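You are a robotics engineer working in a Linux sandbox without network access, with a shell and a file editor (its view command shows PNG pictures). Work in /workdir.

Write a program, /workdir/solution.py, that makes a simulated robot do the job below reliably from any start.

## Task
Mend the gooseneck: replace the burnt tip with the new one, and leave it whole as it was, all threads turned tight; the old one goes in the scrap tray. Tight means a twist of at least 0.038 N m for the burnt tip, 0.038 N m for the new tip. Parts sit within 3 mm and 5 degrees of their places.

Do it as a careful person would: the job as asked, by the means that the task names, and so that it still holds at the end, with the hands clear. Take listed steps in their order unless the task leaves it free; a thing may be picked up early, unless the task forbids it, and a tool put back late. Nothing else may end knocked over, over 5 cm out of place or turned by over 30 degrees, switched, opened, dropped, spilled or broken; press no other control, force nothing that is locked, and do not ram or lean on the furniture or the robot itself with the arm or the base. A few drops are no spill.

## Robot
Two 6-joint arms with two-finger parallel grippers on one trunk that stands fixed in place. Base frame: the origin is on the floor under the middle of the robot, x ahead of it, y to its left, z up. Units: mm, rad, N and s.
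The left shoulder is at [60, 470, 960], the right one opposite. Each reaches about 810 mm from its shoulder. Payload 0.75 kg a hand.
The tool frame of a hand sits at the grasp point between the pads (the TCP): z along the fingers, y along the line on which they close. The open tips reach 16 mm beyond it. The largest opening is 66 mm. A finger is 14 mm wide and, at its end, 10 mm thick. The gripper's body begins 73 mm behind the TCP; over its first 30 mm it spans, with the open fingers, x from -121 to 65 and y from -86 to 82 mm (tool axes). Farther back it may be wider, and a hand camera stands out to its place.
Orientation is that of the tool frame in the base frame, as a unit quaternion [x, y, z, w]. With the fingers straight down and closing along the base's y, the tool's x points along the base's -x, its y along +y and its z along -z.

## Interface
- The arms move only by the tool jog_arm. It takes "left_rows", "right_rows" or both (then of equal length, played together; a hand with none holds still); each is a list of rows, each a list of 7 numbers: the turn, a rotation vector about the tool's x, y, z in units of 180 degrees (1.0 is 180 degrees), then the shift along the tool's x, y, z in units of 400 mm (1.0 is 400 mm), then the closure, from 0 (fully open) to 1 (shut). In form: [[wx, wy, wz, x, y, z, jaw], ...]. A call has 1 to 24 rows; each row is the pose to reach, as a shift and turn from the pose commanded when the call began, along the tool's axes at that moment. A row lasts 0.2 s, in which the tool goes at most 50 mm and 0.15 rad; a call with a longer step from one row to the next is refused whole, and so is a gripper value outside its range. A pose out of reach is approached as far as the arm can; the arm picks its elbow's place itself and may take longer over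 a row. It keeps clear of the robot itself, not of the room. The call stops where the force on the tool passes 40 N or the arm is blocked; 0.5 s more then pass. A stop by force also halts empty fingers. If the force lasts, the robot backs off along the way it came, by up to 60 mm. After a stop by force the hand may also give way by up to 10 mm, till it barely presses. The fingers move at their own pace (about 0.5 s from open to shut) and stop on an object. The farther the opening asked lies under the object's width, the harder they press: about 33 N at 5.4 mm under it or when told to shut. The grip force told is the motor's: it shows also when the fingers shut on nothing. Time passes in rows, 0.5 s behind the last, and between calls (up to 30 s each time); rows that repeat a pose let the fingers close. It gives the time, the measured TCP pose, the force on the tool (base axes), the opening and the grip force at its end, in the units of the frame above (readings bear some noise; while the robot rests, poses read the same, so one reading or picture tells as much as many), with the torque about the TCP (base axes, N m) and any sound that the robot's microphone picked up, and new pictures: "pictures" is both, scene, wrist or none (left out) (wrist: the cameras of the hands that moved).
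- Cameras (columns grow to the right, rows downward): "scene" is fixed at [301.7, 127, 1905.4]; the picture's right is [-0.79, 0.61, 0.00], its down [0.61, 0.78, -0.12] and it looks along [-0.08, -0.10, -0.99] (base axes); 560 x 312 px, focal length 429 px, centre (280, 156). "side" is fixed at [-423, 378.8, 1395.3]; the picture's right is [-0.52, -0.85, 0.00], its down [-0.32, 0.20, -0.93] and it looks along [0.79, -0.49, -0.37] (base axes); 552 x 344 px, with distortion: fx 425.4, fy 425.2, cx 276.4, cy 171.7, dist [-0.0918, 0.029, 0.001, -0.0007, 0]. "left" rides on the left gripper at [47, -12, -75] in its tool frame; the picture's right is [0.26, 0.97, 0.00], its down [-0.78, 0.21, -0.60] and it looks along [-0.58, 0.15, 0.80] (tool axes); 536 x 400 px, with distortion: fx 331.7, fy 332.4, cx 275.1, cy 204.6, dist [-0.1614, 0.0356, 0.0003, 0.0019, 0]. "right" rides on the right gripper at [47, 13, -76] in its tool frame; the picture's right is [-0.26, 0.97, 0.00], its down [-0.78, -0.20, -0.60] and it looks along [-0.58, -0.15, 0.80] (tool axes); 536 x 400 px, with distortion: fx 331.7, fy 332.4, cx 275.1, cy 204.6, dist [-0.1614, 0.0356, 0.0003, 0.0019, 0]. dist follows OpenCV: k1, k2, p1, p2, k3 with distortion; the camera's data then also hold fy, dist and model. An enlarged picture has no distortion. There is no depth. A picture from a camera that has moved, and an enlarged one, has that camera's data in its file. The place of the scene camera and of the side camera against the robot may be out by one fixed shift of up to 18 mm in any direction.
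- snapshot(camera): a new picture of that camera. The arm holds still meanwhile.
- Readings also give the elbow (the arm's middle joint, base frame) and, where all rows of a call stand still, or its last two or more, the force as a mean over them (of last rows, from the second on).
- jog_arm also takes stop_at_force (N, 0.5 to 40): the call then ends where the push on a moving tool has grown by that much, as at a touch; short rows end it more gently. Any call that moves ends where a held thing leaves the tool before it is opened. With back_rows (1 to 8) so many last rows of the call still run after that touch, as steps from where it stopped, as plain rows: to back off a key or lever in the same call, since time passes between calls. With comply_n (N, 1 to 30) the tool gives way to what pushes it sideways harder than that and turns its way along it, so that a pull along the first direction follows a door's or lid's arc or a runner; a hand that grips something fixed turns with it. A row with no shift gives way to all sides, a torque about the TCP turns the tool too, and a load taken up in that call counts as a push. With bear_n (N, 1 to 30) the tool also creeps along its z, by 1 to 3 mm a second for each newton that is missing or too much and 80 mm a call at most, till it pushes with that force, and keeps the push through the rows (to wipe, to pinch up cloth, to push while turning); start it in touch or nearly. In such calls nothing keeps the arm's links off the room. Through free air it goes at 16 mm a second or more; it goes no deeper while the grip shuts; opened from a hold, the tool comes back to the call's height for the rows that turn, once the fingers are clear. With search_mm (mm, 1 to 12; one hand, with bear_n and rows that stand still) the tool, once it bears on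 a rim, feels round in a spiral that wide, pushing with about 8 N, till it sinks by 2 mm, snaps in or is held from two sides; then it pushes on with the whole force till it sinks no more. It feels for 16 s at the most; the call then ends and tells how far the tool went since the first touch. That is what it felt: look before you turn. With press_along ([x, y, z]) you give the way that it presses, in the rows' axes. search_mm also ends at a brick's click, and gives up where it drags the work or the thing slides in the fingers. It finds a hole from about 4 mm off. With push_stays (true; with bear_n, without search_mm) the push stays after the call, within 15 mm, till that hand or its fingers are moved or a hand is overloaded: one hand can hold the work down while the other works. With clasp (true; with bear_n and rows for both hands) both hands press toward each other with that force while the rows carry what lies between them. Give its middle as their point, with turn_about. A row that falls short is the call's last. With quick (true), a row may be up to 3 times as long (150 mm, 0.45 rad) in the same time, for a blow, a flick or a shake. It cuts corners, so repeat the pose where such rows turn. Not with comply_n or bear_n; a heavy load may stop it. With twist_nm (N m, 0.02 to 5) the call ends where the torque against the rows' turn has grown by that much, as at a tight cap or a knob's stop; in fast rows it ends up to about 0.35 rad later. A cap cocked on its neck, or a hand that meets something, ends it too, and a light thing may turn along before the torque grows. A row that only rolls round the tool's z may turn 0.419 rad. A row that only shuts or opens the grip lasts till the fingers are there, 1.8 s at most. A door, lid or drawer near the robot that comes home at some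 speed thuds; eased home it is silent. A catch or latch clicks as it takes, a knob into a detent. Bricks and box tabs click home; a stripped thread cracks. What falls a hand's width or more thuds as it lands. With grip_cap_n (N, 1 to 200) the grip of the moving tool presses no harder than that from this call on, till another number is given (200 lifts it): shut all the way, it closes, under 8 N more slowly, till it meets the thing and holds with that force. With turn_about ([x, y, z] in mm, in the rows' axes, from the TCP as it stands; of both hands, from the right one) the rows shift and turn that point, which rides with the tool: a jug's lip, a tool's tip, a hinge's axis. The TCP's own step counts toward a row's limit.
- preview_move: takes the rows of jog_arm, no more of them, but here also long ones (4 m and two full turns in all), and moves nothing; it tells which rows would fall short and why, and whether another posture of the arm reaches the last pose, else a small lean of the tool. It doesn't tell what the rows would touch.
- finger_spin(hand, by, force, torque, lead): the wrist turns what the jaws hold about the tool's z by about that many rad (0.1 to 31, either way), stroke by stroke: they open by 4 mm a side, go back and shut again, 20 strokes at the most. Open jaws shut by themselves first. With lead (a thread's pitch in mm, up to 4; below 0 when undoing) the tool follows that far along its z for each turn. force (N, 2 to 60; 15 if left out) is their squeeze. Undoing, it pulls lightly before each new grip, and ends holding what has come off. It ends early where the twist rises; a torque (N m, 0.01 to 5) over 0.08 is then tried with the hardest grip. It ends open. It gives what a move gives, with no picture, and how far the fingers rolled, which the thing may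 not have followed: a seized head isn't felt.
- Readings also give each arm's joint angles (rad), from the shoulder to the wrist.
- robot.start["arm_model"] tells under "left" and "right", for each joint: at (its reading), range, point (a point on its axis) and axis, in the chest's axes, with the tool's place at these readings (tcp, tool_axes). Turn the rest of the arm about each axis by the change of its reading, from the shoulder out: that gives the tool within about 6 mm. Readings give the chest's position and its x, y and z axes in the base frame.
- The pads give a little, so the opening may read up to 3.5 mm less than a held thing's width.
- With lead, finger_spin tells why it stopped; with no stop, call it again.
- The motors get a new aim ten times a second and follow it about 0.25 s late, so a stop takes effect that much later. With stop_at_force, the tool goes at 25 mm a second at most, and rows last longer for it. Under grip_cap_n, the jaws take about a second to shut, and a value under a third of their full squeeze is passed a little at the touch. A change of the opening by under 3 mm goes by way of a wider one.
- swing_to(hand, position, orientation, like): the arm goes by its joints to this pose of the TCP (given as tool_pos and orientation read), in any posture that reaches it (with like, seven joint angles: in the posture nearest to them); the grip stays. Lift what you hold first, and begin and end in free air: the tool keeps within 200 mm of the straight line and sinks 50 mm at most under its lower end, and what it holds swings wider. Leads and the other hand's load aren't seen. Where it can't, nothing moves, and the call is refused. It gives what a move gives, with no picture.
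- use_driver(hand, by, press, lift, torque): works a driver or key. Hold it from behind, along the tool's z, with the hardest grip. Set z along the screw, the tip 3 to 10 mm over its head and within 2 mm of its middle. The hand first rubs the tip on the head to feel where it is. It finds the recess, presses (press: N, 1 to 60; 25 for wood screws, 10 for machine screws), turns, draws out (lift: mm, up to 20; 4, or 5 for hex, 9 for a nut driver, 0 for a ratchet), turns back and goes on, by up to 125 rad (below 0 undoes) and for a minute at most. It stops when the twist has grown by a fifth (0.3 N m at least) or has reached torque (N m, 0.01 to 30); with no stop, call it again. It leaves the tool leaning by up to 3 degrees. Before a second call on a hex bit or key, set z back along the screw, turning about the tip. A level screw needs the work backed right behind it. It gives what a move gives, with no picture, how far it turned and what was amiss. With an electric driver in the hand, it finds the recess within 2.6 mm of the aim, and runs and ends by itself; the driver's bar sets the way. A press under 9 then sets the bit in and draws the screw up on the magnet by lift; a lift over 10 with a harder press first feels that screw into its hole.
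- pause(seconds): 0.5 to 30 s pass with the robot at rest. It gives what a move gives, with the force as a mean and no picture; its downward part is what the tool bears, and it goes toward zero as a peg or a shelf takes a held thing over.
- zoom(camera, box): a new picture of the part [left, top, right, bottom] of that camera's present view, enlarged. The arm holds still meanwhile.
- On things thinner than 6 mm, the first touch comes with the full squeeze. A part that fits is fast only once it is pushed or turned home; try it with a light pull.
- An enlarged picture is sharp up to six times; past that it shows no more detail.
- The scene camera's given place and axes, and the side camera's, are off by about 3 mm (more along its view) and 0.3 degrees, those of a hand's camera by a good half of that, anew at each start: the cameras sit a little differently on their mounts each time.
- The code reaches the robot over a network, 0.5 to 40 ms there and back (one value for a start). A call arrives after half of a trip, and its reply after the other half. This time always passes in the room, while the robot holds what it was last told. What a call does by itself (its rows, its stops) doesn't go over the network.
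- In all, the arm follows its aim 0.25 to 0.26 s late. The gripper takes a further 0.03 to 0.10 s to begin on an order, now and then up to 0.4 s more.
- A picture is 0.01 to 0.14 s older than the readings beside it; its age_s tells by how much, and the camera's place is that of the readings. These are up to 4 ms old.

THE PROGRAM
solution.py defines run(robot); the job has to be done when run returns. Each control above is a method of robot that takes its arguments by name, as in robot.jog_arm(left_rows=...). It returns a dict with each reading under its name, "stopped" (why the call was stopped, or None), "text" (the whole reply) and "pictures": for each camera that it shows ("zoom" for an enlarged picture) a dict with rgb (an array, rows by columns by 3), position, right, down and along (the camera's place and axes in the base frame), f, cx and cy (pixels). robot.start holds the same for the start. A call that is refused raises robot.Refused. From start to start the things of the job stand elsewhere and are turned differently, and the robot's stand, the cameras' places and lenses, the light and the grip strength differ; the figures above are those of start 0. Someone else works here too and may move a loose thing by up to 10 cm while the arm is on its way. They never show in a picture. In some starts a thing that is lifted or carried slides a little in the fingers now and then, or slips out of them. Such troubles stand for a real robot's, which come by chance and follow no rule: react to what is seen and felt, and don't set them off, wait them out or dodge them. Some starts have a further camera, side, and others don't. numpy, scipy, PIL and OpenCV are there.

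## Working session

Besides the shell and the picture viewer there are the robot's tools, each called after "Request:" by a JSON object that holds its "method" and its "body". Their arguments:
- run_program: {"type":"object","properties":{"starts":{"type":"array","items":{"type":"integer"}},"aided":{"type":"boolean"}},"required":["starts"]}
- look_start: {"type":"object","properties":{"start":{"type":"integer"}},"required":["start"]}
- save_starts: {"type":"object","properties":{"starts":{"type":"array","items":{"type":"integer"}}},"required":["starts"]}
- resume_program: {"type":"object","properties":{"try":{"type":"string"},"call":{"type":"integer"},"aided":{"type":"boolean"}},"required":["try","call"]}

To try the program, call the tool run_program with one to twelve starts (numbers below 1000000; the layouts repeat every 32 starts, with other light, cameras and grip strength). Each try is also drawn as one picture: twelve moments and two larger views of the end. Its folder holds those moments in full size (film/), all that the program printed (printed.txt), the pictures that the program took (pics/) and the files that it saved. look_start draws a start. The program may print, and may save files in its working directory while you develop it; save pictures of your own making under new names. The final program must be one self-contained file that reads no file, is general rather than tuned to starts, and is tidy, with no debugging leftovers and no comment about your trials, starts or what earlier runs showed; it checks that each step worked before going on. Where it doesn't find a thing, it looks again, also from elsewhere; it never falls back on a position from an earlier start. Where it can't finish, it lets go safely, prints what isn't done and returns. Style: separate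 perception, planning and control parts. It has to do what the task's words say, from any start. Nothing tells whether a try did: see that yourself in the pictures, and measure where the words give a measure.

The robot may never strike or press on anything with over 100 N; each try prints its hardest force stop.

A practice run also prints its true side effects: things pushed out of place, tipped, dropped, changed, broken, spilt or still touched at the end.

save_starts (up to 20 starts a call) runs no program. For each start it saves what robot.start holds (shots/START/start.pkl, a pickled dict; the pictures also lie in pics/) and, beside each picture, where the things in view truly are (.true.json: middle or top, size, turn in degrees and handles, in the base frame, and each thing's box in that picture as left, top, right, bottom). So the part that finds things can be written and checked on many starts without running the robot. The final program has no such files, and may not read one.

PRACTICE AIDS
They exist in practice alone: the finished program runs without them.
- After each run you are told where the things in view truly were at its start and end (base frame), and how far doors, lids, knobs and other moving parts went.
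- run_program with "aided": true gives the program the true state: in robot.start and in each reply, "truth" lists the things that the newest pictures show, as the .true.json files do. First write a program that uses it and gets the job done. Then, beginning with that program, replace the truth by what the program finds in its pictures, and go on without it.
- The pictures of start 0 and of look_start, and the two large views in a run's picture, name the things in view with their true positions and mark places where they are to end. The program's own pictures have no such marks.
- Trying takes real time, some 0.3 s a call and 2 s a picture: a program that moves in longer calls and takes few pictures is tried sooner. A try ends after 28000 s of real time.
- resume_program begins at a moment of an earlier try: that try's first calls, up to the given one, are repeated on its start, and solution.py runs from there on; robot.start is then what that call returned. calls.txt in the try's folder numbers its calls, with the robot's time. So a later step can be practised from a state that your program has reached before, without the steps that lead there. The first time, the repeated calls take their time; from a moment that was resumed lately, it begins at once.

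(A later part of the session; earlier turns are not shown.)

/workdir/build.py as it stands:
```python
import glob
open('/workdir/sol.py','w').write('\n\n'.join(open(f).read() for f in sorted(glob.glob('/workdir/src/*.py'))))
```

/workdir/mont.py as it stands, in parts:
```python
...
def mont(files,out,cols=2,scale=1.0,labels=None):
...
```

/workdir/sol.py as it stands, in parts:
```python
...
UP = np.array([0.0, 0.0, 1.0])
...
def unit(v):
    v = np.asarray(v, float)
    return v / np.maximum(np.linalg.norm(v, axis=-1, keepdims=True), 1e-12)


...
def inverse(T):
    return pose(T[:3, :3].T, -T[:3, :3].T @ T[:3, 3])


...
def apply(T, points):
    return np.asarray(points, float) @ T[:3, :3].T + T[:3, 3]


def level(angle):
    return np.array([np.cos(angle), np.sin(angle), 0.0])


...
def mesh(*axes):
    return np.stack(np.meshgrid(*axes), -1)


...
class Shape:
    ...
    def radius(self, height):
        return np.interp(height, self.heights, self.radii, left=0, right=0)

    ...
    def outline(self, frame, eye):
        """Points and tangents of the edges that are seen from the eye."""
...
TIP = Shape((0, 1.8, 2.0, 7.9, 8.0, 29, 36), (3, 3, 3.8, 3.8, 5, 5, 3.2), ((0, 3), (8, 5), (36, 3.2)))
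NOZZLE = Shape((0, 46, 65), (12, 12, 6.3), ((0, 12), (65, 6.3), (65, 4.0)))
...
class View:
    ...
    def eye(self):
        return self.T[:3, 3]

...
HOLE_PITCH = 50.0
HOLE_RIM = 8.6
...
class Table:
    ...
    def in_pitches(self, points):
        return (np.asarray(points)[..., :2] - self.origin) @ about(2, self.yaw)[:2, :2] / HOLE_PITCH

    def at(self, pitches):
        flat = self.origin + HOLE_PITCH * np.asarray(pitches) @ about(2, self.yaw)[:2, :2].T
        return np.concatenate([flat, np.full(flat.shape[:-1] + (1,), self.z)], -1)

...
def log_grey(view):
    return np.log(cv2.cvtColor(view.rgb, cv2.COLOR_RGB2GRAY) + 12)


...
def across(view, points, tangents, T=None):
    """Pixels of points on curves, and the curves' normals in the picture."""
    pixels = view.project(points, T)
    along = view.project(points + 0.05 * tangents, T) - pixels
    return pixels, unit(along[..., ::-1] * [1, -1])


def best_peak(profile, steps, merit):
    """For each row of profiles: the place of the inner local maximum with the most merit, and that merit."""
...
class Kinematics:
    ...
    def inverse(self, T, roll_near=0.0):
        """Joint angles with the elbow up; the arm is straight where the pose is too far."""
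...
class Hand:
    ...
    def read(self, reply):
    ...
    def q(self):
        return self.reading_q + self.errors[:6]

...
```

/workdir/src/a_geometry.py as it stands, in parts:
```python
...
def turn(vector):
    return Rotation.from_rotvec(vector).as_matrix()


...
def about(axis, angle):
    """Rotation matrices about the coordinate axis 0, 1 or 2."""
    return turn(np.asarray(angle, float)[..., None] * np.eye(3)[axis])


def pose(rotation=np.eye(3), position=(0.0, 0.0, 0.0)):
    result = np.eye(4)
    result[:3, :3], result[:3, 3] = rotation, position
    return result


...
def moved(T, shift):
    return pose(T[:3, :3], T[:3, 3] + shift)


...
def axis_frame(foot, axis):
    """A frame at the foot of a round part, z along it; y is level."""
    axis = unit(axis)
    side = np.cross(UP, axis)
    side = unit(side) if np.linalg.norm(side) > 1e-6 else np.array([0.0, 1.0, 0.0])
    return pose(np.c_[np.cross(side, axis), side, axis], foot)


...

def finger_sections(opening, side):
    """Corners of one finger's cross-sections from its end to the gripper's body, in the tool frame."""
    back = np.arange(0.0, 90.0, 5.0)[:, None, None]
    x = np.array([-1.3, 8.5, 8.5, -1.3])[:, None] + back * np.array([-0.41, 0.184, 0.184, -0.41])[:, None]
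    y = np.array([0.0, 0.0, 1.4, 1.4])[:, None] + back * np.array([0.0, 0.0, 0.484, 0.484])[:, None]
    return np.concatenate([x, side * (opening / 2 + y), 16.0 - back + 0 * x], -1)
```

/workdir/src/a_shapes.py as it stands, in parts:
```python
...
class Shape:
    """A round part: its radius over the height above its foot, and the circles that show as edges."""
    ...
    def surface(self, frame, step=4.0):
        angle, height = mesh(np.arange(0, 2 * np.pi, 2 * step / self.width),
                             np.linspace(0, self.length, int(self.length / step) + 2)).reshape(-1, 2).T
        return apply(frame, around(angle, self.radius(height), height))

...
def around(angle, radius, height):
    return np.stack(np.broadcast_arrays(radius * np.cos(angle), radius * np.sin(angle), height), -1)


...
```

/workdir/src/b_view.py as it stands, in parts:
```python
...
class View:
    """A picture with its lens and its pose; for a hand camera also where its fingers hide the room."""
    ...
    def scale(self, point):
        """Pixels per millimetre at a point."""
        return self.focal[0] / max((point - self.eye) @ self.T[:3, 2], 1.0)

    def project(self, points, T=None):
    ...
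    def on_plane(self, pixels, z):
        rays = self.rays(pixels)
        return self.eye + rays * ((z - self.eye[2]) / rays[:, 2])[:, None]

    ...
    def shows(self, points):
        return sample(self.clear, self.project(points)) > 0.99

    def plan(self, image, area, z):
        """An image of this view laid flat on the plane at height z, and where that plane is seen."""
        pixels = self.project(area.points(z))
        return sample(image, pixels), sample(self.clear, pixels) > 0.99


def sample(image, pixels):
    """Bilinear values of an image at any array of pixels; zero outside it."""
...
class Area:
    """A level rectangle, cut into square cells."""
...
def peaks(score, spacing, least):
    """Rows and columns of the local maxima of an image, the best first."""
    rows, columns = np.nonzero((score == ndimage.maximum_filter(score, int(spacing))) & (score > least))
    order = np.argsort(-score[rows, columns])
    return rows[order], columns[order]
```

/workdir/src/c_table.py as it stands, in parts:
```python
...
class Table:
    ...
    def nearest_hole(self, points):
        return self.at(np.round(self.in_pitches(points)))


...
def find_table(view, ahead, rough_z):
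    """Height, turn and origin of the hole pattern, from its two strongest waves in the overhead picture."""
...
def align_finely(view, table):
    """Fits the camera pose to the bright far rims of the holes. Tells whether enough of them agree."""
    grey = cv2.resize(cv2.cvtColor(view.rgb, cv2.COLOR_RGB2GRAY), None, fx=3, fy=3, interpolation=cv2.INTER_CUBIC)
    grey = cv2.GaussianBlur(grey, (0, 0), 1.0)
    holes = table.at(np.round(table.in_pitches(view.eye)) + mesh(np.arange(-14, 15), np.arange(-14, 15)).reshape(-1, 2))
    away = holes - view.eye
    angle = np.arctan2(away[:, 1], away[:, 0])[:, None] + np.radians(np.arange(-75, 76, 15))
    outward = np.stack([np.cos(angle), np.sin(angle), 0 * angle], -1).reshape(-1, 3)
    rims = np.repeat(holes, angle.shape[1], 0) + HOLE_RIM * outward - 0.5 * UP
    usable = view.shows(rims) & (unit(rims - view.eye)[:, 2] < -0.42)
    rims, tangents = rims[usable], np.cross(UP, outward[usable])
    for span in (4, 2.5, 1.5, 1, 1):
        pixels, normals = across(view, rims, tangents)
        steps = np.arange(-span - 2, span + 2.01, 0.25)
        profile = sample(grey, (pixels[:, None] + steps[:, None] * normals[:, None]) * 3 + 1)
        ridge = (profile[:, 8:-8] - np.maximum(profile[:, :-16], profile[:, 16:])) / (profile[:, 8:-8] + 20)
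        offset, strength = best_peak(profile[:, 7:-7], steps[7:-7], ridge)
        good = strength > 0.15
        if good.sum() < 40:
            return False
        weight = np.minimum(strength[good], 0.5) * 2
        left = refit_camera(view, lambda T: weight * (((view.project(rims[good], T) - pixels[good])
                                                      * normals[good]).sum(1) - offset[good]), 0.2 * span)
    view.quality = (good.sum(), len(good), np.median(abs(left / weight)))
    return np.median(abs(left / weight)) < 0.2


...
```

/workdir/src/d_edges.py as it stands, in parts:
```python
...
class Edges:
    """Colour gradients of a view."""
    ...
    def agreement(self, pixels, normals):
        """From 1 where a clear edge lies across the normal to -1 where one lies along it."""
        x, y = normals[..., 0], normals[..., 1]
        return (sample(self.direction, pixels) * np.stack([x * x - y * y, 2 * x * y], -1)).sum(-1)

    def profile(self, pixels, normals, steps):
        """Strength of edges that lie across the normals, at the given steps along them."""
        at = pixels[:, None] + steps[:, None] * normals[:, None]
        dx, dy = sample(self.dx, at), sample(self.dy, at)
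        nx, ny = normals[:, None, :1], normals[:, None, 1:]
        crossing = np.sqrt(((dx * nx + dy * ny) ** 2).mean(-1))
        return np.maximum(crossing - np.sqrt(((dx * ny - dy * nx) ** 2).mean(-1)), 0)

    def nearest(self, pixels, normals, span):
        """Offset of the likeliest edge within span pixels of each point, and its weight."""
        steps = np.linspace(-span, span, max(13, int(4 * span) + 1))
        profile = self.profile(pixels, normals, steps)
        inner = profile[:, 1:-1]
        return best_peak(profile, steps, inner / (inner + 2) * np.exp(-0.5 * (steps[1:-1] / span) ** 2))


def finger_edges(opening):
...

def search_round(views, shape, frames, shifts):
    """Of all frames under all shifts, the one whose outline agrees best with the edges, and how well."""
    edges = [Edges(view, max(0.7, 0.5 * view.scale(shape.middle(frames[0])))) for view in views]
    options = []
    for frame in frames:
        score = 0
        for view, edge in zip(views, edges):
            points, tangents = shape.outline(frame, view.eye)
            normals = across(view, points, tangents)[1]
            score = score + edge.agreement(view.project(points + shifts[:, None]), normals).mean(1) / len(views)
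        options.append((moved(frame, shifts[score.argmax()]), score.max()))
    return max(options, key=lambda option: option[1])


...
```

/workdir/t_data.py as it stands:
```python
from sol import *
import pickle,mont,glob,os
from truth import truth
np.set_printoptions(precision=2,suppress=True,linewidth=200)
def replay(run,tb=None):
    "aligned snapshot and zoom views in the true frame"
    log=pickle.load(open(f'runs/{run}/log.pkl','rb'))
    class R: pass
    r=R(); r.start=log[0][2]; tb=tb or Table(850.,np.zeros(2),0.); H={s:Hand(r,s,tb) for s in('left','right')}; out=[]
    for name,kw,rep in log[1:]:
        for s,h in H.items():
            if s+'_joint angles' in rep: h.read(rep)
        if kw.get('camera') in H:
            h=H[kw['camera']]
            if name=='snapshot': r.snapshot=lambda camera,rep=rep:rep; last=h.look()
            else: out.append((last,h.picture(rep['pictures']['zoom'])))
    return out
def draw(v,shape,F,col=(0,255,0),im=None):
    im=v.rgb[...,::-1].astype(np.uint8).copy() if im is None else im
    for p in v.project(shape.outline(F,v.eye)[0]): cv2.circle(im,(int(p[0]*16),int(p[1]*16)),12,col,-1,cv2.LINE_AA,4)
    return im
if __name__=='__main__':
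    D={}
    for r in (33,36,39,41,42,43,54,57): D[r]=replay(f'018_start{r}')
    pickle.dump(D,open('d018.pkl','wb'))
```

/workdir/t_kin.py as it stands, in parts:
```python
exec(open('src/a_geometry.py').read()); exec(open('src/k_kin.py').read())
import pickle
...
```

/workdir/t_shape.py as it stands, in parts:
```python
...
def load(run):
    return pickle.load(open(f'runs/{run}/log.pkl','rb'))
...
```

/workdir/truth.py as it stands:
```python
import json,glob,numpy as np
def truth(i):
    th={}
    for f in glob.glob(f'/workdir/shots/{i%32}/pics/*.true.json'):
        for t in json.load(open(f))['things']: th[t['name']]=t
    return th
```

View /workdir/v/a.png

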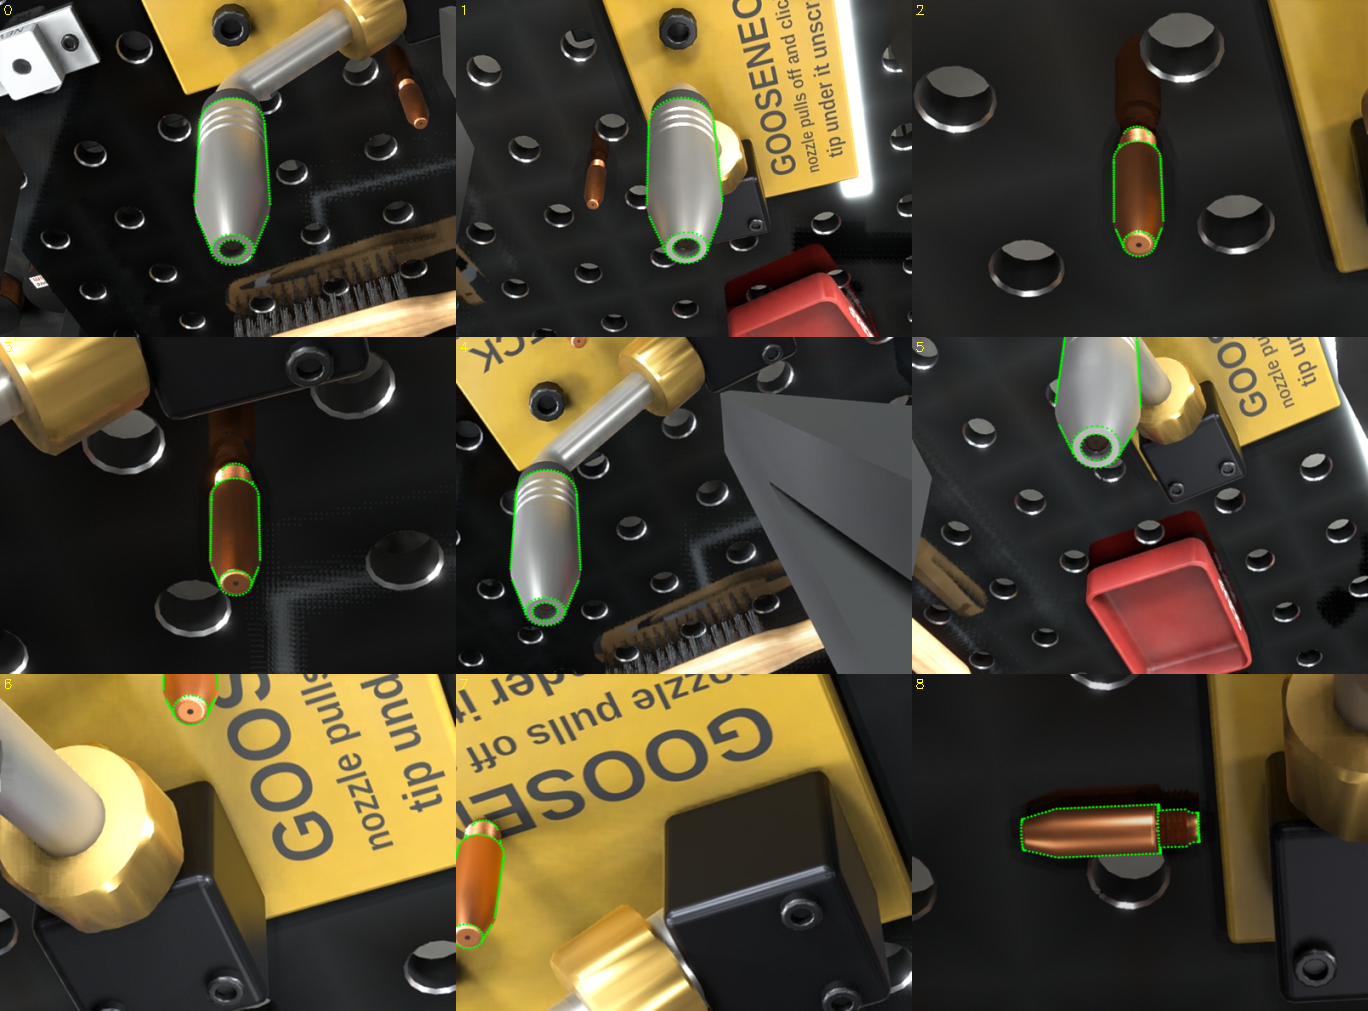

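```bash
cd /workdir; cat > t_cal.py <<'E'
from t_data import *
FIT=pickle.load(open('fit018.pkl','rb')); ims=[]
def unroll(v,F,L,w,res):
    e=apply(inverse(F),v.eye); a=np.arctan2(e[1],e[0]); P=mesh(np.arange(-w,w,res),np.arange(L+6,-6,-res))
    pts=P[...,:1]*level(a+np.pi/2)+P[...,1:]*UP
    im=sample(v.rgb,v.project(apply(F,pts)))[...,::-1]; return np.clip(im*1.3,0,255).astype(np.uint8)
for name,shape in (('new tip',TIP),('push-on nozzle',NOZZLE)):
    H=[];R=[];RIM={}
    for r,n,vs,F in FIT:
        if n!=name or r==54: continue
        for v in vs:
            sc=v.scale(F[:3,3]); e=Edges(v,max(.8,.12*sc)); p,t=shape.outline(F,v.eye); ok=v.shows(p); p,t=p[ok],t[ok]
            px,nn=across(v,p,t); off,w=e.nearest(px,nn,0.8*sc); l=apply(inverse(F),p); tl=t@F[:3,:3]
            rad=unit(l*[1,1,0])@F[:3,:3].T; g=((v.project(p+.01*rad)-px)*nn).sum(1)/.01; gz=((v.project(p+.01*F[:3,2])-px)*nn).sum(1)/.01
            side=(abs(tl[:,2])>.5)&(w>.4); H+=list(l[side,2]); R+=list((off/g)[side])
            for h,rr in shape.rims:
                m=(abs(tl[:,2])<.1)&(abs(l[:,2]-h)<.01)&(abs(np.hypot(l[:,0],l[:,1])-rr)<.01)&(w>.4)
                RIM.setdefault((h,rr),[]).append(np.c_[g[m],gz[m],off[m]]/sc)
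    H=np.array(H);R=np.array(R); print(name,' '.join('%.1f:%.2f'%(h,np.median(R[abs(H-h)<.01])+shape.radius(h)) for h in np.unique(H.round(3))[::1] if (abs(H-h)<.01).sum()>2))
    for k,A in RIM.items():
        A=np.concatenate(A); x=least_squares(lambda x:A[:,:2]@x-A[:,2],np.zeros(2),loss='cauchy',f_scale=.1).x; print(' rim',k,'dr,dz',x,len(A))
for r,n,vs,F in FIT:
    if r==54 and n=='new tip': ims+=[draw(v,TIP,F) for v in vs]
    if r==43 and n=='new tip': ims+=[np.rot90(unroll(v,F,36,9,.09)).copy() for v in vs]
mont.mont(ims,'v/a.png',2,0.85)
E
python3 t_cal.py
```

```text
new tip 2.6:4.03 3.4:4.01 4.1:3.62 4.9:3.92 5.6:3.72 6.4:3.94 8.6:5.03 9.4:5.07 10.1:5.05 10.9:5.07 11.6:5.11 12.4:5.08 13.1:5.12 13.9:5.12 14.6:5.12 15.4:5.19 16.1:5.22 16.9:5.12 17.6:5.14 18.4:5.16 19.1:5.17 19.9:5.22 20.6:5.21 21.4:5.22 22.1:5.22 22.9:5.21 23.6:5.24 24.4:5.21 25.1:5.20 25.9:5.20 26.6:5.22 27.4:5.22 28.1:5.21 28.9:5.21 29.6:4.99 30.4:4.77 31.1:4.55 31.9:4.31 32.6:4.08 33.4:3.85 34.1:3.61 34.9:3.38 35.6:3.19
 rim (0, 3) dr,dz [-0.06 -0.01] 135
 rim (8, 5) dr,dz [-0.01  0.07] 278
 rim (36, 3.2) dr,dz [-0.04 -0.08] 347
push-on nozzle 0.7:12.02 2.0:12.03 3.4:12.05 4.7:12.02 6.1:11.97 7.4:12.02 8.8:12.03 10.2:12.00 11.5:11.98 12.9:12.00 14.2:12.09 15.6:12.02 16.9:12.01 18.3:12.02 19.6:12.04 21.0:12.04 22.3:12.03 23.7:12.02 25.1:12.05 26.4:12.04 27.8:12.02 29.1:12.05 30.5:12.04 31.8:12.06 33.2:12.02 34.5:12.04 35.9:12.01 37.2:12.05 38.6:12.06 39.9:12.04 41.3:12.03 42.7:12.02 44.0:12.03 45.4:12.02 46.7:11.81 48.1:11.42 49.4:10.98 50.8:10.56 52.1:10.14 53.5:9.71 54.8:9.32 56.2:8.88 57.6:8.42 58.9:8.01 60.3:7.59 61.6:7.14 63.0:6.70 64.3:6.30
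 rim (0, 12) dr,dz [0.03 0.42] 359
 rim (65, 6.3) dr,dz [-0.25  0.14] 398
 rim (65, 4.0) dr,dz [0.06 0.02] 258
```

View /workdir/v/a.png

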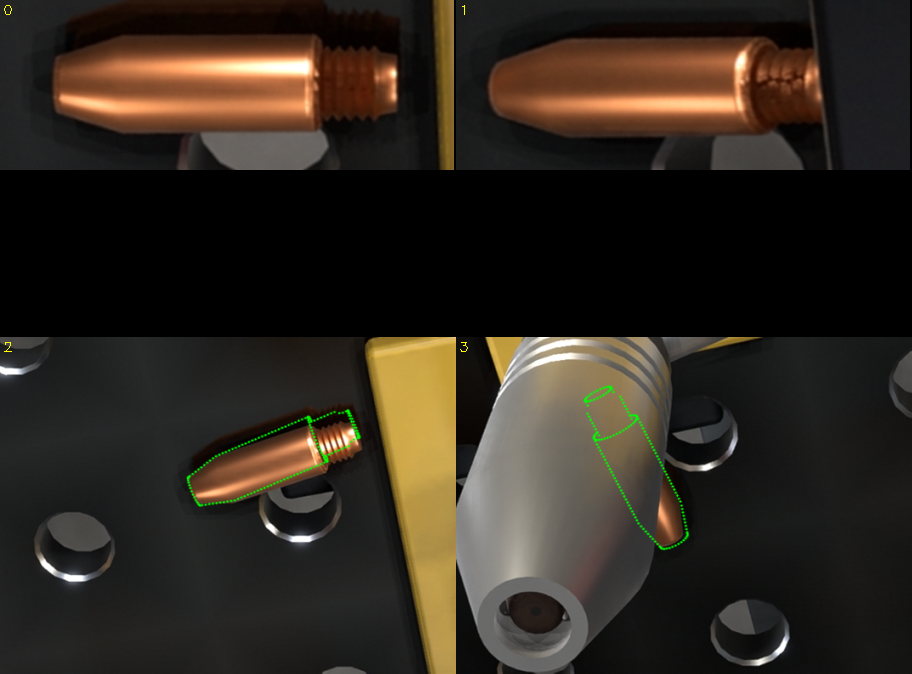

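```bash
cd /workdir; sed -i 's/HOLE_RIM \* outward - 0.5 \* UP/HOLE_RIM * outward - UP/' src/c_table.py
python3 - <<'E'
s=open('/workdir/src/a_shapes.py').read()
i=s.index('TIP = ')
s=s[:i]+'''TIP = Shape((0, 2.0, 2.1, 8.1, 8.2, 29.1, 36.3), (3, 3, 3.85, 3.85, 5.2, 5.2, 3.05), ((0, 3), (8.3, 5.15), (36.3, 3.1)))
NOZZLE = Shape((0, 46, 65.1), (12, 12, 6.1), ((0.4, 12), (65.1, 6.1), (65.1, 4.05)))
BARE_NECK = Shape((0, 16, 16.1, 34), (8.3, 8.3, 6.65, 6.65), ((16, 8.3), (34, 6.65), (34, 4.5)))
'''
open('/workdir/src/a_shapes.py','w').write(s)
E
python3 build.py; python3 t_data.py; python3 t_fit.py | cut -c1-90 | awk 'NR%2==0 || NR<6'
cat > t_col.py <<'E'
from t_data import *
print({tuple(truth(i)['new tip']['size']) for i in range(32)},{tuple(truth(i)['push-on nozzle']['size']) for i in range(32)})
def ab(c): l=np.log(c+8); return np.c_[l[:,0]-l[:,1],l[:,1]-l[:,2],c[:,0]]
S={}
def add(k,c): S.setdefault(k,[]).append(np.median(ab(c),0))
FIT=pickle.load(open('fit018.pkl','rb'))
allc=[]
for r,n,vs,F in FIT:
    if n=='new tip' and r not in(54,):
        for v in vs:
            P=TIP.surface(F,1.); c=F[:3,3]; l=apply(inverse(F),P); nn=unit(l*[1,1,0])@F[:3,:3].T; P=P[((nn*unit(v.eye-P)).sum(1)>.3)&(l[:,2]>9)]; P=P[v.shows(P)]
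            if len(P)>20: c=sample(v.rgb,v.project(P)); add('tip wrist',c); allc.append(ab(c))
print(np.percentile(np.concatenate(allc),[2,10,50,90,98],axis=0).T)
for i in range(32):
    st=pickle.load(open(f'shots/{i}/start.pkl','rb')); v=View(st['pictures']['scene']); tb=find_table(v,np.array([500,0,0.]),860.); t=truth(i)
    off=tb.nearest_hole(np.array([400,0,0.]))-[400,0,850]; n=np.array(t['push-on nozzle']['centre'])*[1,1,0]+off+[0,0,850]
    g=lambda c,a,b: sample(v.rgb,v.project(c+np.c_[mesh(np.linspace(-a,a,7),np.linspace(-b,b,7)).reshape(-1,2),np.zeros(49)]))
    add('plate',g(n+[-30,30,8],35,50)); add('table',g(n+[120,0,0],60,100))
    if 'scrap tray' in t: add('tray',g(np.array(t['scrap tray']['centre'])+off,25,25))
    if 'wire brush' in t: add('brush',g(np.array(t['wire brush']['centre'])+off+[0,0,20],5,60))
for k,a in S.items(): print(k,len(a)); print(np.percentile(a,[0,15,50,85,100],axis=0).T)
E
python3 t_col.py
```

```text
33 push-on s 0.84 q 0.91 [ 0.06  0.05 -0.22] [-0.  0.  1.] foot z 942.23 t 0.11 0.25
33 new tip s 0.77 q 0.88 [ 0.02 -0.13  0.16] [-0.   -0.01  1.  ] foot z 850.01 t 0.09 0.24
36 push-on s 0.82 q 0.90 [ 0.11  0.07 -0.14] [-0.  0.  1.] foot z 942.31 t 0.09 0.26
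36 new tip s 0.76 q 0.89 [-0.13  0.01  0.1 ] [-0.01 -0.01  1.  ] foot z 849.95 t 0.10 0.24
39 push-on s 0.84 q 0.91 [ 0.13 -0.   -0.1 ] [-0. -0.  1.] foot z 942.35 t 0.10 0.21
39 new tip s 0.76 q 0.82 [ 0.08 -0.05 -0.26] [ 0. -0.  1.] foot z 849.59 t 0.10 0.25
41 new tip s 0.67 q 0.80 [ 0.69 -0.29  0.11] [-0.    0.01  1.  ] foot z 849.96 t 0.10 0.24
42 new tip s 0.35 q 0.91 [ 0.11 -0.04 -0.3 ] [-0.03  0.02  1.  ] foot z 857.56 t 0.08 0.25
43 new tip s 0.57 q 0.61 [ 0.6   0.06 -0.92] [ 1.   -0.   -0.04] foot z 854.84 t 0.33 0.24
54 new tip s 0.32 q 0.24 [-0.54 -1.55 -0.49] [0.97 0.23 0.02] foot z 854.10 t 0.42 0.32
57 new tip s 0.68 q 0.83 [-0.13 -0.07  0.03] [ 0. -0.  1.] foot z 849.88 t 0.10 0.32
{(10.0, 10.0, 36.0)} {(24.0, 24.0, 65.0)}
[[  0.28   0.44   0.49   0.6    0.67]
 [  0.25   0.37   0.45   0.64   1.38]
 [ 45.1   56.11  86.61 180.45 230.34]]
tip wrist 14
[[  0.47   0.48   0.49   0.52   0.61]
 [  0.43   0.43   0.46   0.49   0.98]
 [ 67.44  72.46  85.15 105.59 212.06]]
plate 32
[[  0.11   0.15   0.17   0.21   0.23]
 [  0.43   0.48   0.53   0.61   0.74]
 [118.82 150.64 177.85 204.84 237.56]]
table 32
[[-0.05 -0.03  0.    0.02  0.06]
 [-0.05 -0.02  0.    0.04  0.09]
 [ 0.   21.38 26.35 33.12 44.69]]
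tray 30
[[  0.52   0.56   0.61   0.66   0.77]
 [ -0.03  -0.     0.03   0.06   0.09]
 [ 97.83 115.32 128.57 150.98 170.37]]
brush 30
[[  0.     0.     0.17   0.21   0.26]
 [  0.     0.     0.27   0.32   0.38]
 [  0.     0.   215.31 235.26 251.23]]
```

```bash
cd /workdir; python3 - <<'E'
s=open('src/d_edges.py').read()
i=s.index('def search_round')
s=s[:i].rstrip()+'\n'
s=s.replace('''        inner = profile[:, 1:-1]
        return best_peak(profile, steps, inner / (inner + 2) * np.exp(-0.5 * (steps[1:-1] / span) ** 2))
''','''        inner = profile[:, 1:-1]
        merit = inner / (inner.max(1, keepdims=True) + 2) * np.exp(-(steps[1:-1] / span) ** 2)
        return best_peak(profile, steps, merit)
''')
open('src/d_edges.py','w').write(s)
s=open('src/a_geometry.py').read()
s=s.replace('''def finger_sections''','''def grid(x, y, z=0.0):
    """All points with these coordinates, as a list."""
    return mesh(*map(np.atleast_1d, (x, y, z))).reshape(-1, 3).astype(float)


def spread(reach, step):
    """Evenly spaced values from -reach to reach."""
    return step * np.arange(-round(reach / step), round(reach / step) + 1)


def ramp(value, low, high):
    return np.clip((value - low) / (high - low), 0, 1)


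def finger_sections''')
open('src/a_geometry.py','w').write(s)
s=open('src/a_shapes.py').read()
s=s[:s.index('BARE_NECK')]
s+='''
# The gooseneck in its own frame: origin on the table under the nozzle, y along the neck.
PLATE_SIZE, PLATE_MIDDLE = np.array([102.0, 154.0]), np.array([-21.0, 42.0, 8.0])
CLAMP_TOP = np.array([0.0, 92.0, 52.0])
NOZZLE_SEAT, TIP_SEAT, SOCKET_TOP = 92.3, 118.2, 126.2
TRAY_SIZE, TRAY_HEIGHT, TRAY_FLOOR = np.array([100.0, 75.0]), 24.0, 4.0
'''
open('src/a_shapes.py','w').write(s)
E
cat > src/e_things.py <<'E'
# ======================================================================================================
# Perception: finding things
# ======================================================================================================

def tints(view):
    """Logarithms of red over green and of green over blue, and the brightness of red."""
    rgb = cv2.GaussianBlur(view.rgb, (0, 0), 0.6)
    log = np.log(rgb + 8)
    return log[..., 0] - log[..., 1], log[..., 1] - log[..., 2], rgb[..., 0]


def yellow(view):
    warm, green, _ = tints(view)
    return ramp(green, 0.25, 0.38) * ramp(green - 1.6 * warm, 0, 0.12)


def red(view):
    warm, green, bright = tints(view)
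    return ramp(warm, 0.28, 0.42) * ramp(0.45 * warm - green, 0, 0.1) * ramp(bright, 45, 75)


def copper(view):
    warm, green, bright = tints(view)
    return ramp(warm, 0.24, 0.42) * ramp(green - 0.4 * warm, 0, 0.12) * ramp(bright, 30, 70)


def soot(view):
    warm, green, bright = tints(view)
    return ramp(warm, 0.1, 0.2) * ramp(warm - green, -0.12, 0) * ramp(green - 0.2 * warm, 0, 0.06) * ramp(bright, 130, 90)


def steel(view):
    warm, green, bright = tints(view)
    return ramp(np.hypot(warm, green), 0.3, 0.15) * ramp(bright, 45, 80) * ramp(bright, 254, 235)


def find_rectangle(view, image, near, reach, size):
    """The level frame at the height of near in which a rectangle covers the image's bright patch best.

    Also gives the share of the rectangle that is seen bright.
    """
    yaw = 0.0
    for step, turns in ((4.0, spread(np.pi / 2, 0.087)), (1.0, spread(0.1, 0.0125))):
        area = Area.around(near, reach + max(size), step)
        flat, seen = view.plan(image, area, near[2])
        cells = mesh(*[spread(0.8 * max(size), step)] * 2)
        options = []
        for angle in yaw + turns:
            outside = (abs(cells @ about(2, angle)[:2, :2]) - size / 2).max(-1)
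            inside = ramp(outside, step / 2, -step / 2)
            kernel = (inside - ramp(outside, 0, step) * (outside < 12)) * step ** 2 / size.prod()
            score = cv2.filter2D((1.3 * flat - 0.3) * seen, -1, kernel, borderType=cv2.BORDER_CONSTANT)
            options.append((score.max(), angle, area.place(*np.unravel_index(score.argmax(), score.shape))))
        _, yaw, place = max(options, key=lambda option: option[0])
        near, reach = np.r_[place, near[2]], 0.0
    frame = pose(about(2, yaw), near)
    inner = apply(frame, grid(spread(size[0] / 2 - 4, 3), spread(size[1] / 2 - 4, 3)))
    return frame, (sample(image, view.project(inner)) * view.shows(inner)).mean()


def find_gooseneck(view, table, near, reach):
    """The gooseneck's frame, from its yellow plate and the dark clamp on it; None if it is not seen."""
    image = yellow(view)
    plate, share = find_rectangle(view, image, np.r_[near[:2], table.z + PLATE_MIDDLE[2]], reach, PLATE_SIZE)
    frames = [plate @ pose(about(2, angle)) @ pose(position=-PLATE_MIDDLE) for angle in (0, np.pi)]
    clamp = CLAMP_TOP + grid(spread(18, 3), spread(18, 3))
    return min(frames, key=lambda T: sample(image, view.project(apply(T, clamp))).mean()) if share > 0.35 else None


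def find_tray(view, table, near, reach):
    """The frame on the table under the middle of the red tray; None if it is not seen."""
    frame, share = find_rectangle(view, red(view), np.r_[near[:2], table.z + TRAY_HEIGHT / 2], reach, TRAY_SIZE)
    return moved(frame, -TRAY_HEIGHT / 2 * UP) if share > 0.55 else None


def find_bare_squares(view, table, near):
    """Middles of the squares between four holes on which nothing lies."""
    area = Area.around(near, 450, 1.0)
    flat, seen = view.plan(cv2.GaussianBlur(log_grey(view), (0, 0), 1.0), area, table.z)
    busy = np.hypot(*np.gradient(flat)).astype(np.float32)
    squares = table.at(np.round(table.in_pitches(near)) + grid(spread(7, 1), spread(7, 1))[:, :2] + 0.5)
    offsets = grid(spread(25, 2.5), spread(25, 2.5))
    to_hole = np.linalg.norm(abs(offsets[:, :2]) - HOLE_PITCH / 2, axis=1)
    cells = area.cells(squares[:, None] + offsets @ about(2, table.yaw).T)
    values = sample(busy, cells)
    smooth = np.percentile(values[:, to_hole > 15], 97, axis=1) < 0.035
    holed = np.percentile(values[:, abs(to_hole - HOLE_RIM) < 2], 60, axis=1) > 0.035
    return squares[smooth & holed & (sample(seen.astype(np.float32), cells).min(1) > 0)]


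def find_clutter(view, table, near):
    """Frames and sizes of the larger coloured things on the table, other than plate and tray."""
    warm, green, bright = tints(view)
    area = Area.around(near, 450, 2.0)
    image = ramp(np.hypot(warm, green), 0.15, 0.25) * ramp(bright, 90, 130) * (1 - yellow(view)) * (1 - red(view))
    patches = ndimage.binary_opening(view.plan(image, area, table.z + 30)[0] > 0.5, np.ones((7, 7)))
    outlines = cv2.findContours(patches.astype(np.uint8), cv2.RETR_EXTERNAL, cv2.CHAIN_APPROX_SIMPLE)[0]
    boxes = [cv2.minAreaRect(outline) for outline in outlines if cv2.contourArea(outline) > 200]
    return [(pose(about(2, np.radians(angle)), np.r_[area.place(row, column), table.z]), area.step * np.array(size))
            for (column, row), size, angle in boxes]


class RoundFinder:
    """Finds a round part in a few views that share one frame of reference."""

    def __init__(self, views, shape, colour):
        self.views, self.shape = views, shape
        self.colours = [colour(view) * view.clear for view in views]
        self.known_edges = {}

    def edges(self, view, blur):
        blur = round(max(blur, 0.75) * 4) / 4
        if (view, blur) not in self.known_edges:
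            self.known_edges[view, blur] = Edges(view, blur)
        return self.known_edges[view, blur]

    def search(self, frames, shifts, blur):
        """Each frame under the shift that suits outline and colour best, with a score; the best first."""
        options = []
        for frame in frames:
            score = 0
            for view, colour in zip(self.views, self.colours):
                points, tangents = (a[::2] for a in self.shape.outline(frame, view.eye))
                edges = self.edges(view, blur * view.scale(self.shape.middle(frame)))
                score += edges.agreement(view.project(points + shifts[:, None]), across(view, points, tangents)[1]).mean(1)
                inner = (points[::2] + self.shape.middle(frame) * 0.4) / 1.4
                score += 0.5 * sample(colour, view.project(inner + shifts[:, None])).mean(1)
            options.append((score.max() / len(self.views), moved(frame, shifts[score.argmax()])))
        return sorted(options, key=lambda option: -option[0])

    def resting(self, middle, ground):
        """The part standing and lying in all directions, with its middle on the first view's ray to a point."""
        view, shape = self.views[0], self.shape
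        standing, lying = (view.on_plane(view.project(middle), ground + size / 2)[0] for size in (shape.length, shape.width))
        return [pose(position=standing - shape.length / 2 * UP)] + [
            axis_frame(lying - shape.length / 2 * level(angle), level(angle)) for angle in np.radians(range(0, 360, 15))]

    def candidates(self, table, near, reach, accept):
        """Middles of the likeliest places in the first view, the best first."""
        area = Area.around(near, reach, 1.5)
        flat = self.views[0].plan(self.colours[0], area, table.z + self.shape.width / 2)[0]
        blur = 0.3 * self.shape.width / area.step
        blobs = cv2.GaussianBlur(flat, (0, 0), blur) - 0.8 * cv2.GaussianBlur(flat, (0, 0), 4 * blur)
        seeds = area.points(table.z + self.shape.width / 2)[peaks(blobs, 5 * blur, 0.08)]
        steps = spread(self.shape.length / 4, self.shape.length / 24)
        options = [self.search(self.resting(seed, table.z), grid(steps, steps), 0.8)[0]
                   for seed in [seed for seed in seeds if accept(seed)][:12]]
        return [self.shape.middle(frame) for score, frame in sorted(options, key=lambda o: -o[0]) if score > 0.3]

    def measure(self, middle, table):
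        """The frame in which the part rests near a point, from two views; None if it is not there."""
        coarse, fine = spread(10, 2), spread(2.4, 0.8)
        rough = self.search(self.resting(middle, table.z), grid(coarse, coarse, [0, 4, 8]), 1.0)
        frames = [frame @ self.swivel(0, angle) for _, frame in rough[:4] for angle in (-0.087, 0, 0.087)]
        fits = [self.fit(frame, np.eye(3), [3, 3, 3, 0.1, 0.1, 0.1])
                for _, frame in self.search(frames, grid(fine, fine, fine), 0.4)[:3]]
        frame, share = max(fits, key=lambda fit: fit[1])
        return frame if share > 0.5 else None

    def swivel(self, axis, angle):
        """A turn of the part about its middle, in its own frame."""
        middle = pose(position=self.shape.length / 2 * UP)
        return middle @ pose(about(axis, angle)) @ inverse(middle)

    def fit(self, frame, axes, doubt):
        """Fits the frame to the edges; doubt is how far it may shift along the axes and turn about them.

        Also gives the share of the outline on which edges were found.
        """
        basis, doubt = pose(axes, self.shape.middle(frame)), np.array(doubt)

        def change(x):
            return basis @ pose(turn(x[3:] * doubt[3:]), x[:3] * doubt[:3]) @ inverse(basis)

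        def misfit(x):
            return np.concatenate([weight * ((view.project(apply(change(x), points)) * normals).sum(1) - aim)
                                   for view, points, normals, aim, weight in found] + [0.3 * x])

        x = np.zeros(6)
        for span in (1.6, 1.1, 0.7, 0.5, 0.5):
            found, hits = [], []
            for view in self.views:
                scale = view.scale(basis[:3, 3])
                points, tangents = self.shape.outline(change(x) @ frame, view.eye)
                shown = view.shows(points)
                pixels, normals = across(view, points[shown], tangents[shown])
                offset, weight = self.edges(view, 0.12 * scale).nearest(pixels, normals, max(span * scale, 1.5))
                found.append((view, apply(inverse(change(x)), points[shown]), normals,
                              (pixels * normals).sum(1) + offset, weight / scale / span))
                hits.append(((weight > 0.4) & (abs(offset) < max(0.25 * scale, 0.6))).sum() / max(len(offset), 60))
            x = least_squares(misfit, x, loss="cauchy", f_scale=0.25).x
        return change(x) @ frame, np.mean(hits)
E
python3 build.py
cat > t_fit.py <<'E'
from t_data import *
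import time
D=pickle.load(open('d018.pkl','rb')); ims=[]; tb=Table(850.,np.zeros(2),0.)
for r,V in D.items():
    t=truth(r); Z=[z for s,z in V]; c=np.array(t['new tip']['centre'])
    for vs in (Z[2:],):
        t0=time.time(); f=RoundFinder(vs,TIP,copper); F=f.measure(c+[3,-2,0],tb)
        if F is None: print(r,'none'); continue
        print(r,TIP.middle(F)-c,F[:3,2],'foot z %.2f q %.2f'%(F[2,3],f.fit(F,np.eye(3),[3,3,3,.1,.1,.1])[1]),'t %.2f'%(time.time()-t0),'wrong place:',[f.fit(f.search(f.resting(c+d,850),grid(spread(6,1),spread(6,1)),.5)[0][1],np.eye(3),[3,3,3,.1,.1,.1])[1].round(2) for d in ([25,0,0],[0,25,0],[-25,0,0])])
for run in sorted(glob.glob('runs/018_*')):
    log=pickle.load(open(run+'/log.pkl','rb')); r=int(run.split('start')[1]); t=truth(r)
    tb=find_table(View(log[0][2]['pictures']['scene']),np.array([500,0,0.]),860.)
    z=[rep['pictures']['zoom'] for n,kw,rep in log if n=='zoom' and kw['camera']=='scene']
    p=dict(z[0]); p['rgb']=np.vstack([q['rgb'] for q in z]); v=View(p); t0=time.time()
    G=find_gooseneck(v,tb,np.array([500,0,0.]),450); n=np.array(t['push-on nozzle']['centre'])*[1,1,0]+[0,0,850]; off=tb.nearest_hole(G[:3,3])-n
    T=find_tray(v,tb,G[:3,3],450); t1=time.time()
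    C=RoundFinder([v],TIP,copper).candidates(tb,G[:3,3],400,lambda p:True); t2=time.time()
    print(r,'off',off,'G',G[:3,3]-off-n,'%.3f'%np.arctan2(G[1,0],G[0,0]),'tray',None if T is None or 'scrap tray' not in t else (T[:3,3]-off-t['scrap tray']['centre'])[:2],'tip',len(C),[c-off-t['new tip']['centre'] for c in C[:1]],'%.1f %.1f'%(t1-t0,t2-t1))
    im=v.rgb[...,::-1].astype(np.uint8).copy()
    for b in find_bare_squares(v,tb,G[:3,3]): cv2.circle(im,tuple(v.project(b).astype(int)),5,(0,255,0),-1)
    for F,s in find_clutter(v,tb,G[:3,3]): cv2.polylines(im,[v.project(apply(F,np.c_[np.array([[1,1],[1,-1],[-1,-1],[-1,1]])*s/2,np.full(4,30)])).astype(np.int32)],True,(255,255,0),2)
    for c in C: cv2.circle(im,tuple(v.project(c).astype(int)),15,(255,0,255),2)
    ims.append(im)
mont.mont(ims,'v/a.png',4,0.55)
E
python3 t_fit.py
```

```text
33 [ 0.03 -0.13  0.27] [-0.   -0.01  1.  ] foot z 850.13 q 0.85 t 1.34 wrong place: [np.float64(0.15), np.float64(0.06), np.float64(0.14)]
36 [-0.12  0.01  0.08] [-0.01 -0.01  1.  ] foot z 849.94 q 0.89 t 1.63 wrong place: [np.float64(0.13), np.float64(0.12), np.float64(0.14)]
39 [ 0.08 -0.06 -0.34] [0. 0. 1.] foot z 849.51 q 0.82 t 1.74 wrong place: [np.float64(0.1), np.float64(0.38), np.float64(0.21)]
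41 [ 0.7  -0.27 -0.37] [-0.01 -0.    1.  ] foot z 849.48 q 0.81 t 1.69 wrong place: [np.float64(0.09), np.float64(0.05), np.float64(0.21)]
42 [ 0.12 -0.04 -0.31] [-0.03  0.02  1.  ] foot z 857.55 q 0.81 t 2.04 wrong place: [np.float64(0.12), np.float64(0.23), np.float64(0.24)]
43 [ 0.62  0.04 -0.87] [ 1.   -0.01 -0.04] foot z 854.80 q 0.61 t 1.78 wrong place: [np.float64(0.18), np.float64(0.17), np.float64(0.19)]
54 none
57 [-0.12 -0.07  0.05] [ 0. -0.  1.] foot z 849.90 q 0.82 t 2.10 wrong place: [np.float64(0.18), np.float64(0.2), np.float64(0.24)]
33 off [0.75 0.44 4.08] G [-0.23  1.83  0.  ] 0.013 tray None tip 6 [array([-0.8 ,  0.62,  0.15])] 1.5 1.2
36 off [ 16.49  -3.83 -18.14] G [-4.97 -3.9   0.  ] 0.013 tray [-5.97 -0.9 ] tip 5 [array([-4.91, -2.74,  0.15])] 1.5 0.8
39 off [-7.45 10.13  3.54] G [ 5.97 -0.87  0.  ] 0.013 tray [ 4.97 -1.87] tip 3 [array([ 3.24, -0.27,  0.15])] 1.2 0.7
41 off [16.69  2.4  -5.83] G [ 1.78 -2.66  0.  ] -0.013 tray [0.78 0.34] tip 2 [array([0.71, 0.77, 0.15])] 1.1 0.3
42 off [-8.1   4.35 -0.52] G [ 1.63 -3.08  0.  ] 0.013 tray None tip 12 [array([ 1.25, -1.95, -7.85])] 1.2 1.2
43 off [ 6.2  -6.58  3.95] G [2.32 1.85 0.  ] 0.013 tray [1.32 0.85] tip 6 [array([-5.89,  1.33, 13.15])] 1.1 0.6
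54 off [-10.24  -8.03  -2.04] G [ 3.76 -0.71  0.  ] 0.013 tray [ 0.76 -0.71] tip 3 [array([0.69, 0.78, 0.2 ])] 1.1 0.4
57 off [  4.78 -10.89  -3.38] G [ 3.74 -2.84  0.  ] 0.013 tray [ 3.74 -1.84] tip 6 [array([ 4.33, -1.95,  0.15])] 1.5 1.0
```

View /workdir/v/a.png

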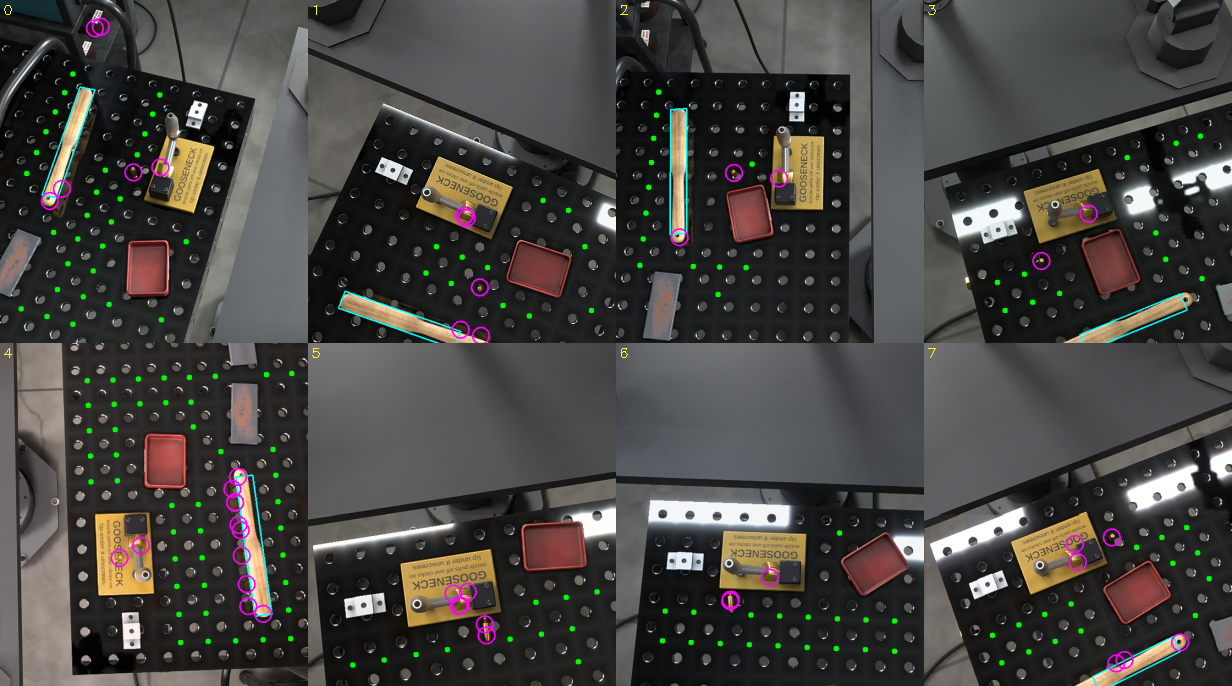

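```bash
cd /workdir; cat > t_x.py <<'E'
from t_data import *
D=pickle.load(open('d018.pkl','rb')); tb=Table(850.,np.zeros(2),0.); ims=[]
for r,sel in ((43,[2,3]),(54,[2])):
    vs=[D[r][k][1] for k in sel]; c=np.array(truth(r)['new tip']['centre']); f=RoundFinder(vs,TIP,copper)
    if len(vs)>1: F=f.measure(c,tb)
    else:
        F=f.search([axis_frame(c-18*level(a),level(a)) for a in spread(.4,.05)],grid(spread(3,.5),spread(3,.5)),.4)[0][1]; F,q=f.fit(F,np.eye(3),[3,3,.3,.02,.02,.1]); print(q,TIP.middle(F)-c,F[:3,2])
    for v in vs:
        v.rgb=np.clip(v.rgb,0,255)**.7*5.2; p=v.project(c).astype(int); ims.append(draw(v,TIP,F)[p[1]-110:p[1]+110,p[0]-130:p[0]+130])
mont.mont(ims,'v/a.png',3,1.7)
for run in sorted(glob.glob('runs/018_*'))[2:4]:
    log=pickle.load(open(run+'/log.pkl','rb')); table=find_table(View(log[0][2]['pictures']['scene']),np.array([500,0,0.]),860.)
    z=[rep['pictures']['zoom'] for n,kw,rep in log if n=='zoom' and kw['camera']=='scene']
    p=dict(z[0]); p['rgb']=np.vstack([q['rgb'] for q in z]); view=View(p); near=find_gooseneck(view,table,np.array([500,0,0.]),450)[:3,3]
    area = Area.around(near, 450, 1.0)
    flat, seen = view.plan(cv2.GaussianBlur(log_grey(view), (0, 0), 1.0), area, table.z)
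    busy = np.hypot(*np.gradient(flat)).astype(np.float32)
    squares = table.at(np.round(table.in_pitches(near)) + grid(spread(4, 1), spread(4, 1))[:, :2] + 0.5)
    offsets = grid(spread(25, 2.5), spread(25, 2.5)); to_hole = np.linalg.norm(abs(offsets[:, :2]) - HOLE_PITCH / 2, axis=1)
    values = sample(busy, area.cells(squares[:, None] + offsets))
    print((np.percentile(values[:, to_hole > 19], 97, axis=1)*1000).astype(int).reshape(9,9).T[1:7]); print((np.percentile(values[:, to_hole < 12], 85, axis=1)*1000).astype(int).reshape(9,9).T[1:7])
E
python3 t_x.py
```

```text
0.7735849056603774 [-0.25 -0.15 -0.1 ] [0.99 0.14 0.02]
[[304 351 371 333 380 355 378 313 186]
 [476 161 115 501 474 433 101  23  24]
 [522 723 681 488 147 145 410  20  21]
 [333 543 458 525 508 447 475 365  20]
 [321  22  27  29  23 378  17 350  19]
 [322  23  31  27  37 341 433  98  18]]
[[ 19  79  74  56  69  80 154 147 146]
 [131 228 329 249 223 220 304 301 245]
 [190 220 196 141  70 135 231 307 293]
 [154 206 228 186 158 242 215 238 220]
 [171 181 292 235 261 173  20 150 260]
 [158 214 295 341 286 233 186 259 250]]
[[270 229  67 290 291 329 359 345 463]
 [229 101 108 392 395 393 407  26 138]
 [256 326 280 239 370 207 237 106 153]
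 [371 227 269 441 413 408 204 306 316]
 [428  22  23 124 352 144 245  26 148]
 [365  23  23  21 288  97 278  20  61]]
[[179 113 104 173 242 267 269 199 315]
 [169 283 305 252 178 174 245 334 389]
 [137 322 366 134  67  62 194 308 391]
 [151 306 234 191 190 257 206 216 384]
 [182 321 188 190 297 173 223 261 370]
 [217 364 282 239 277  71 220 292 329]]
```

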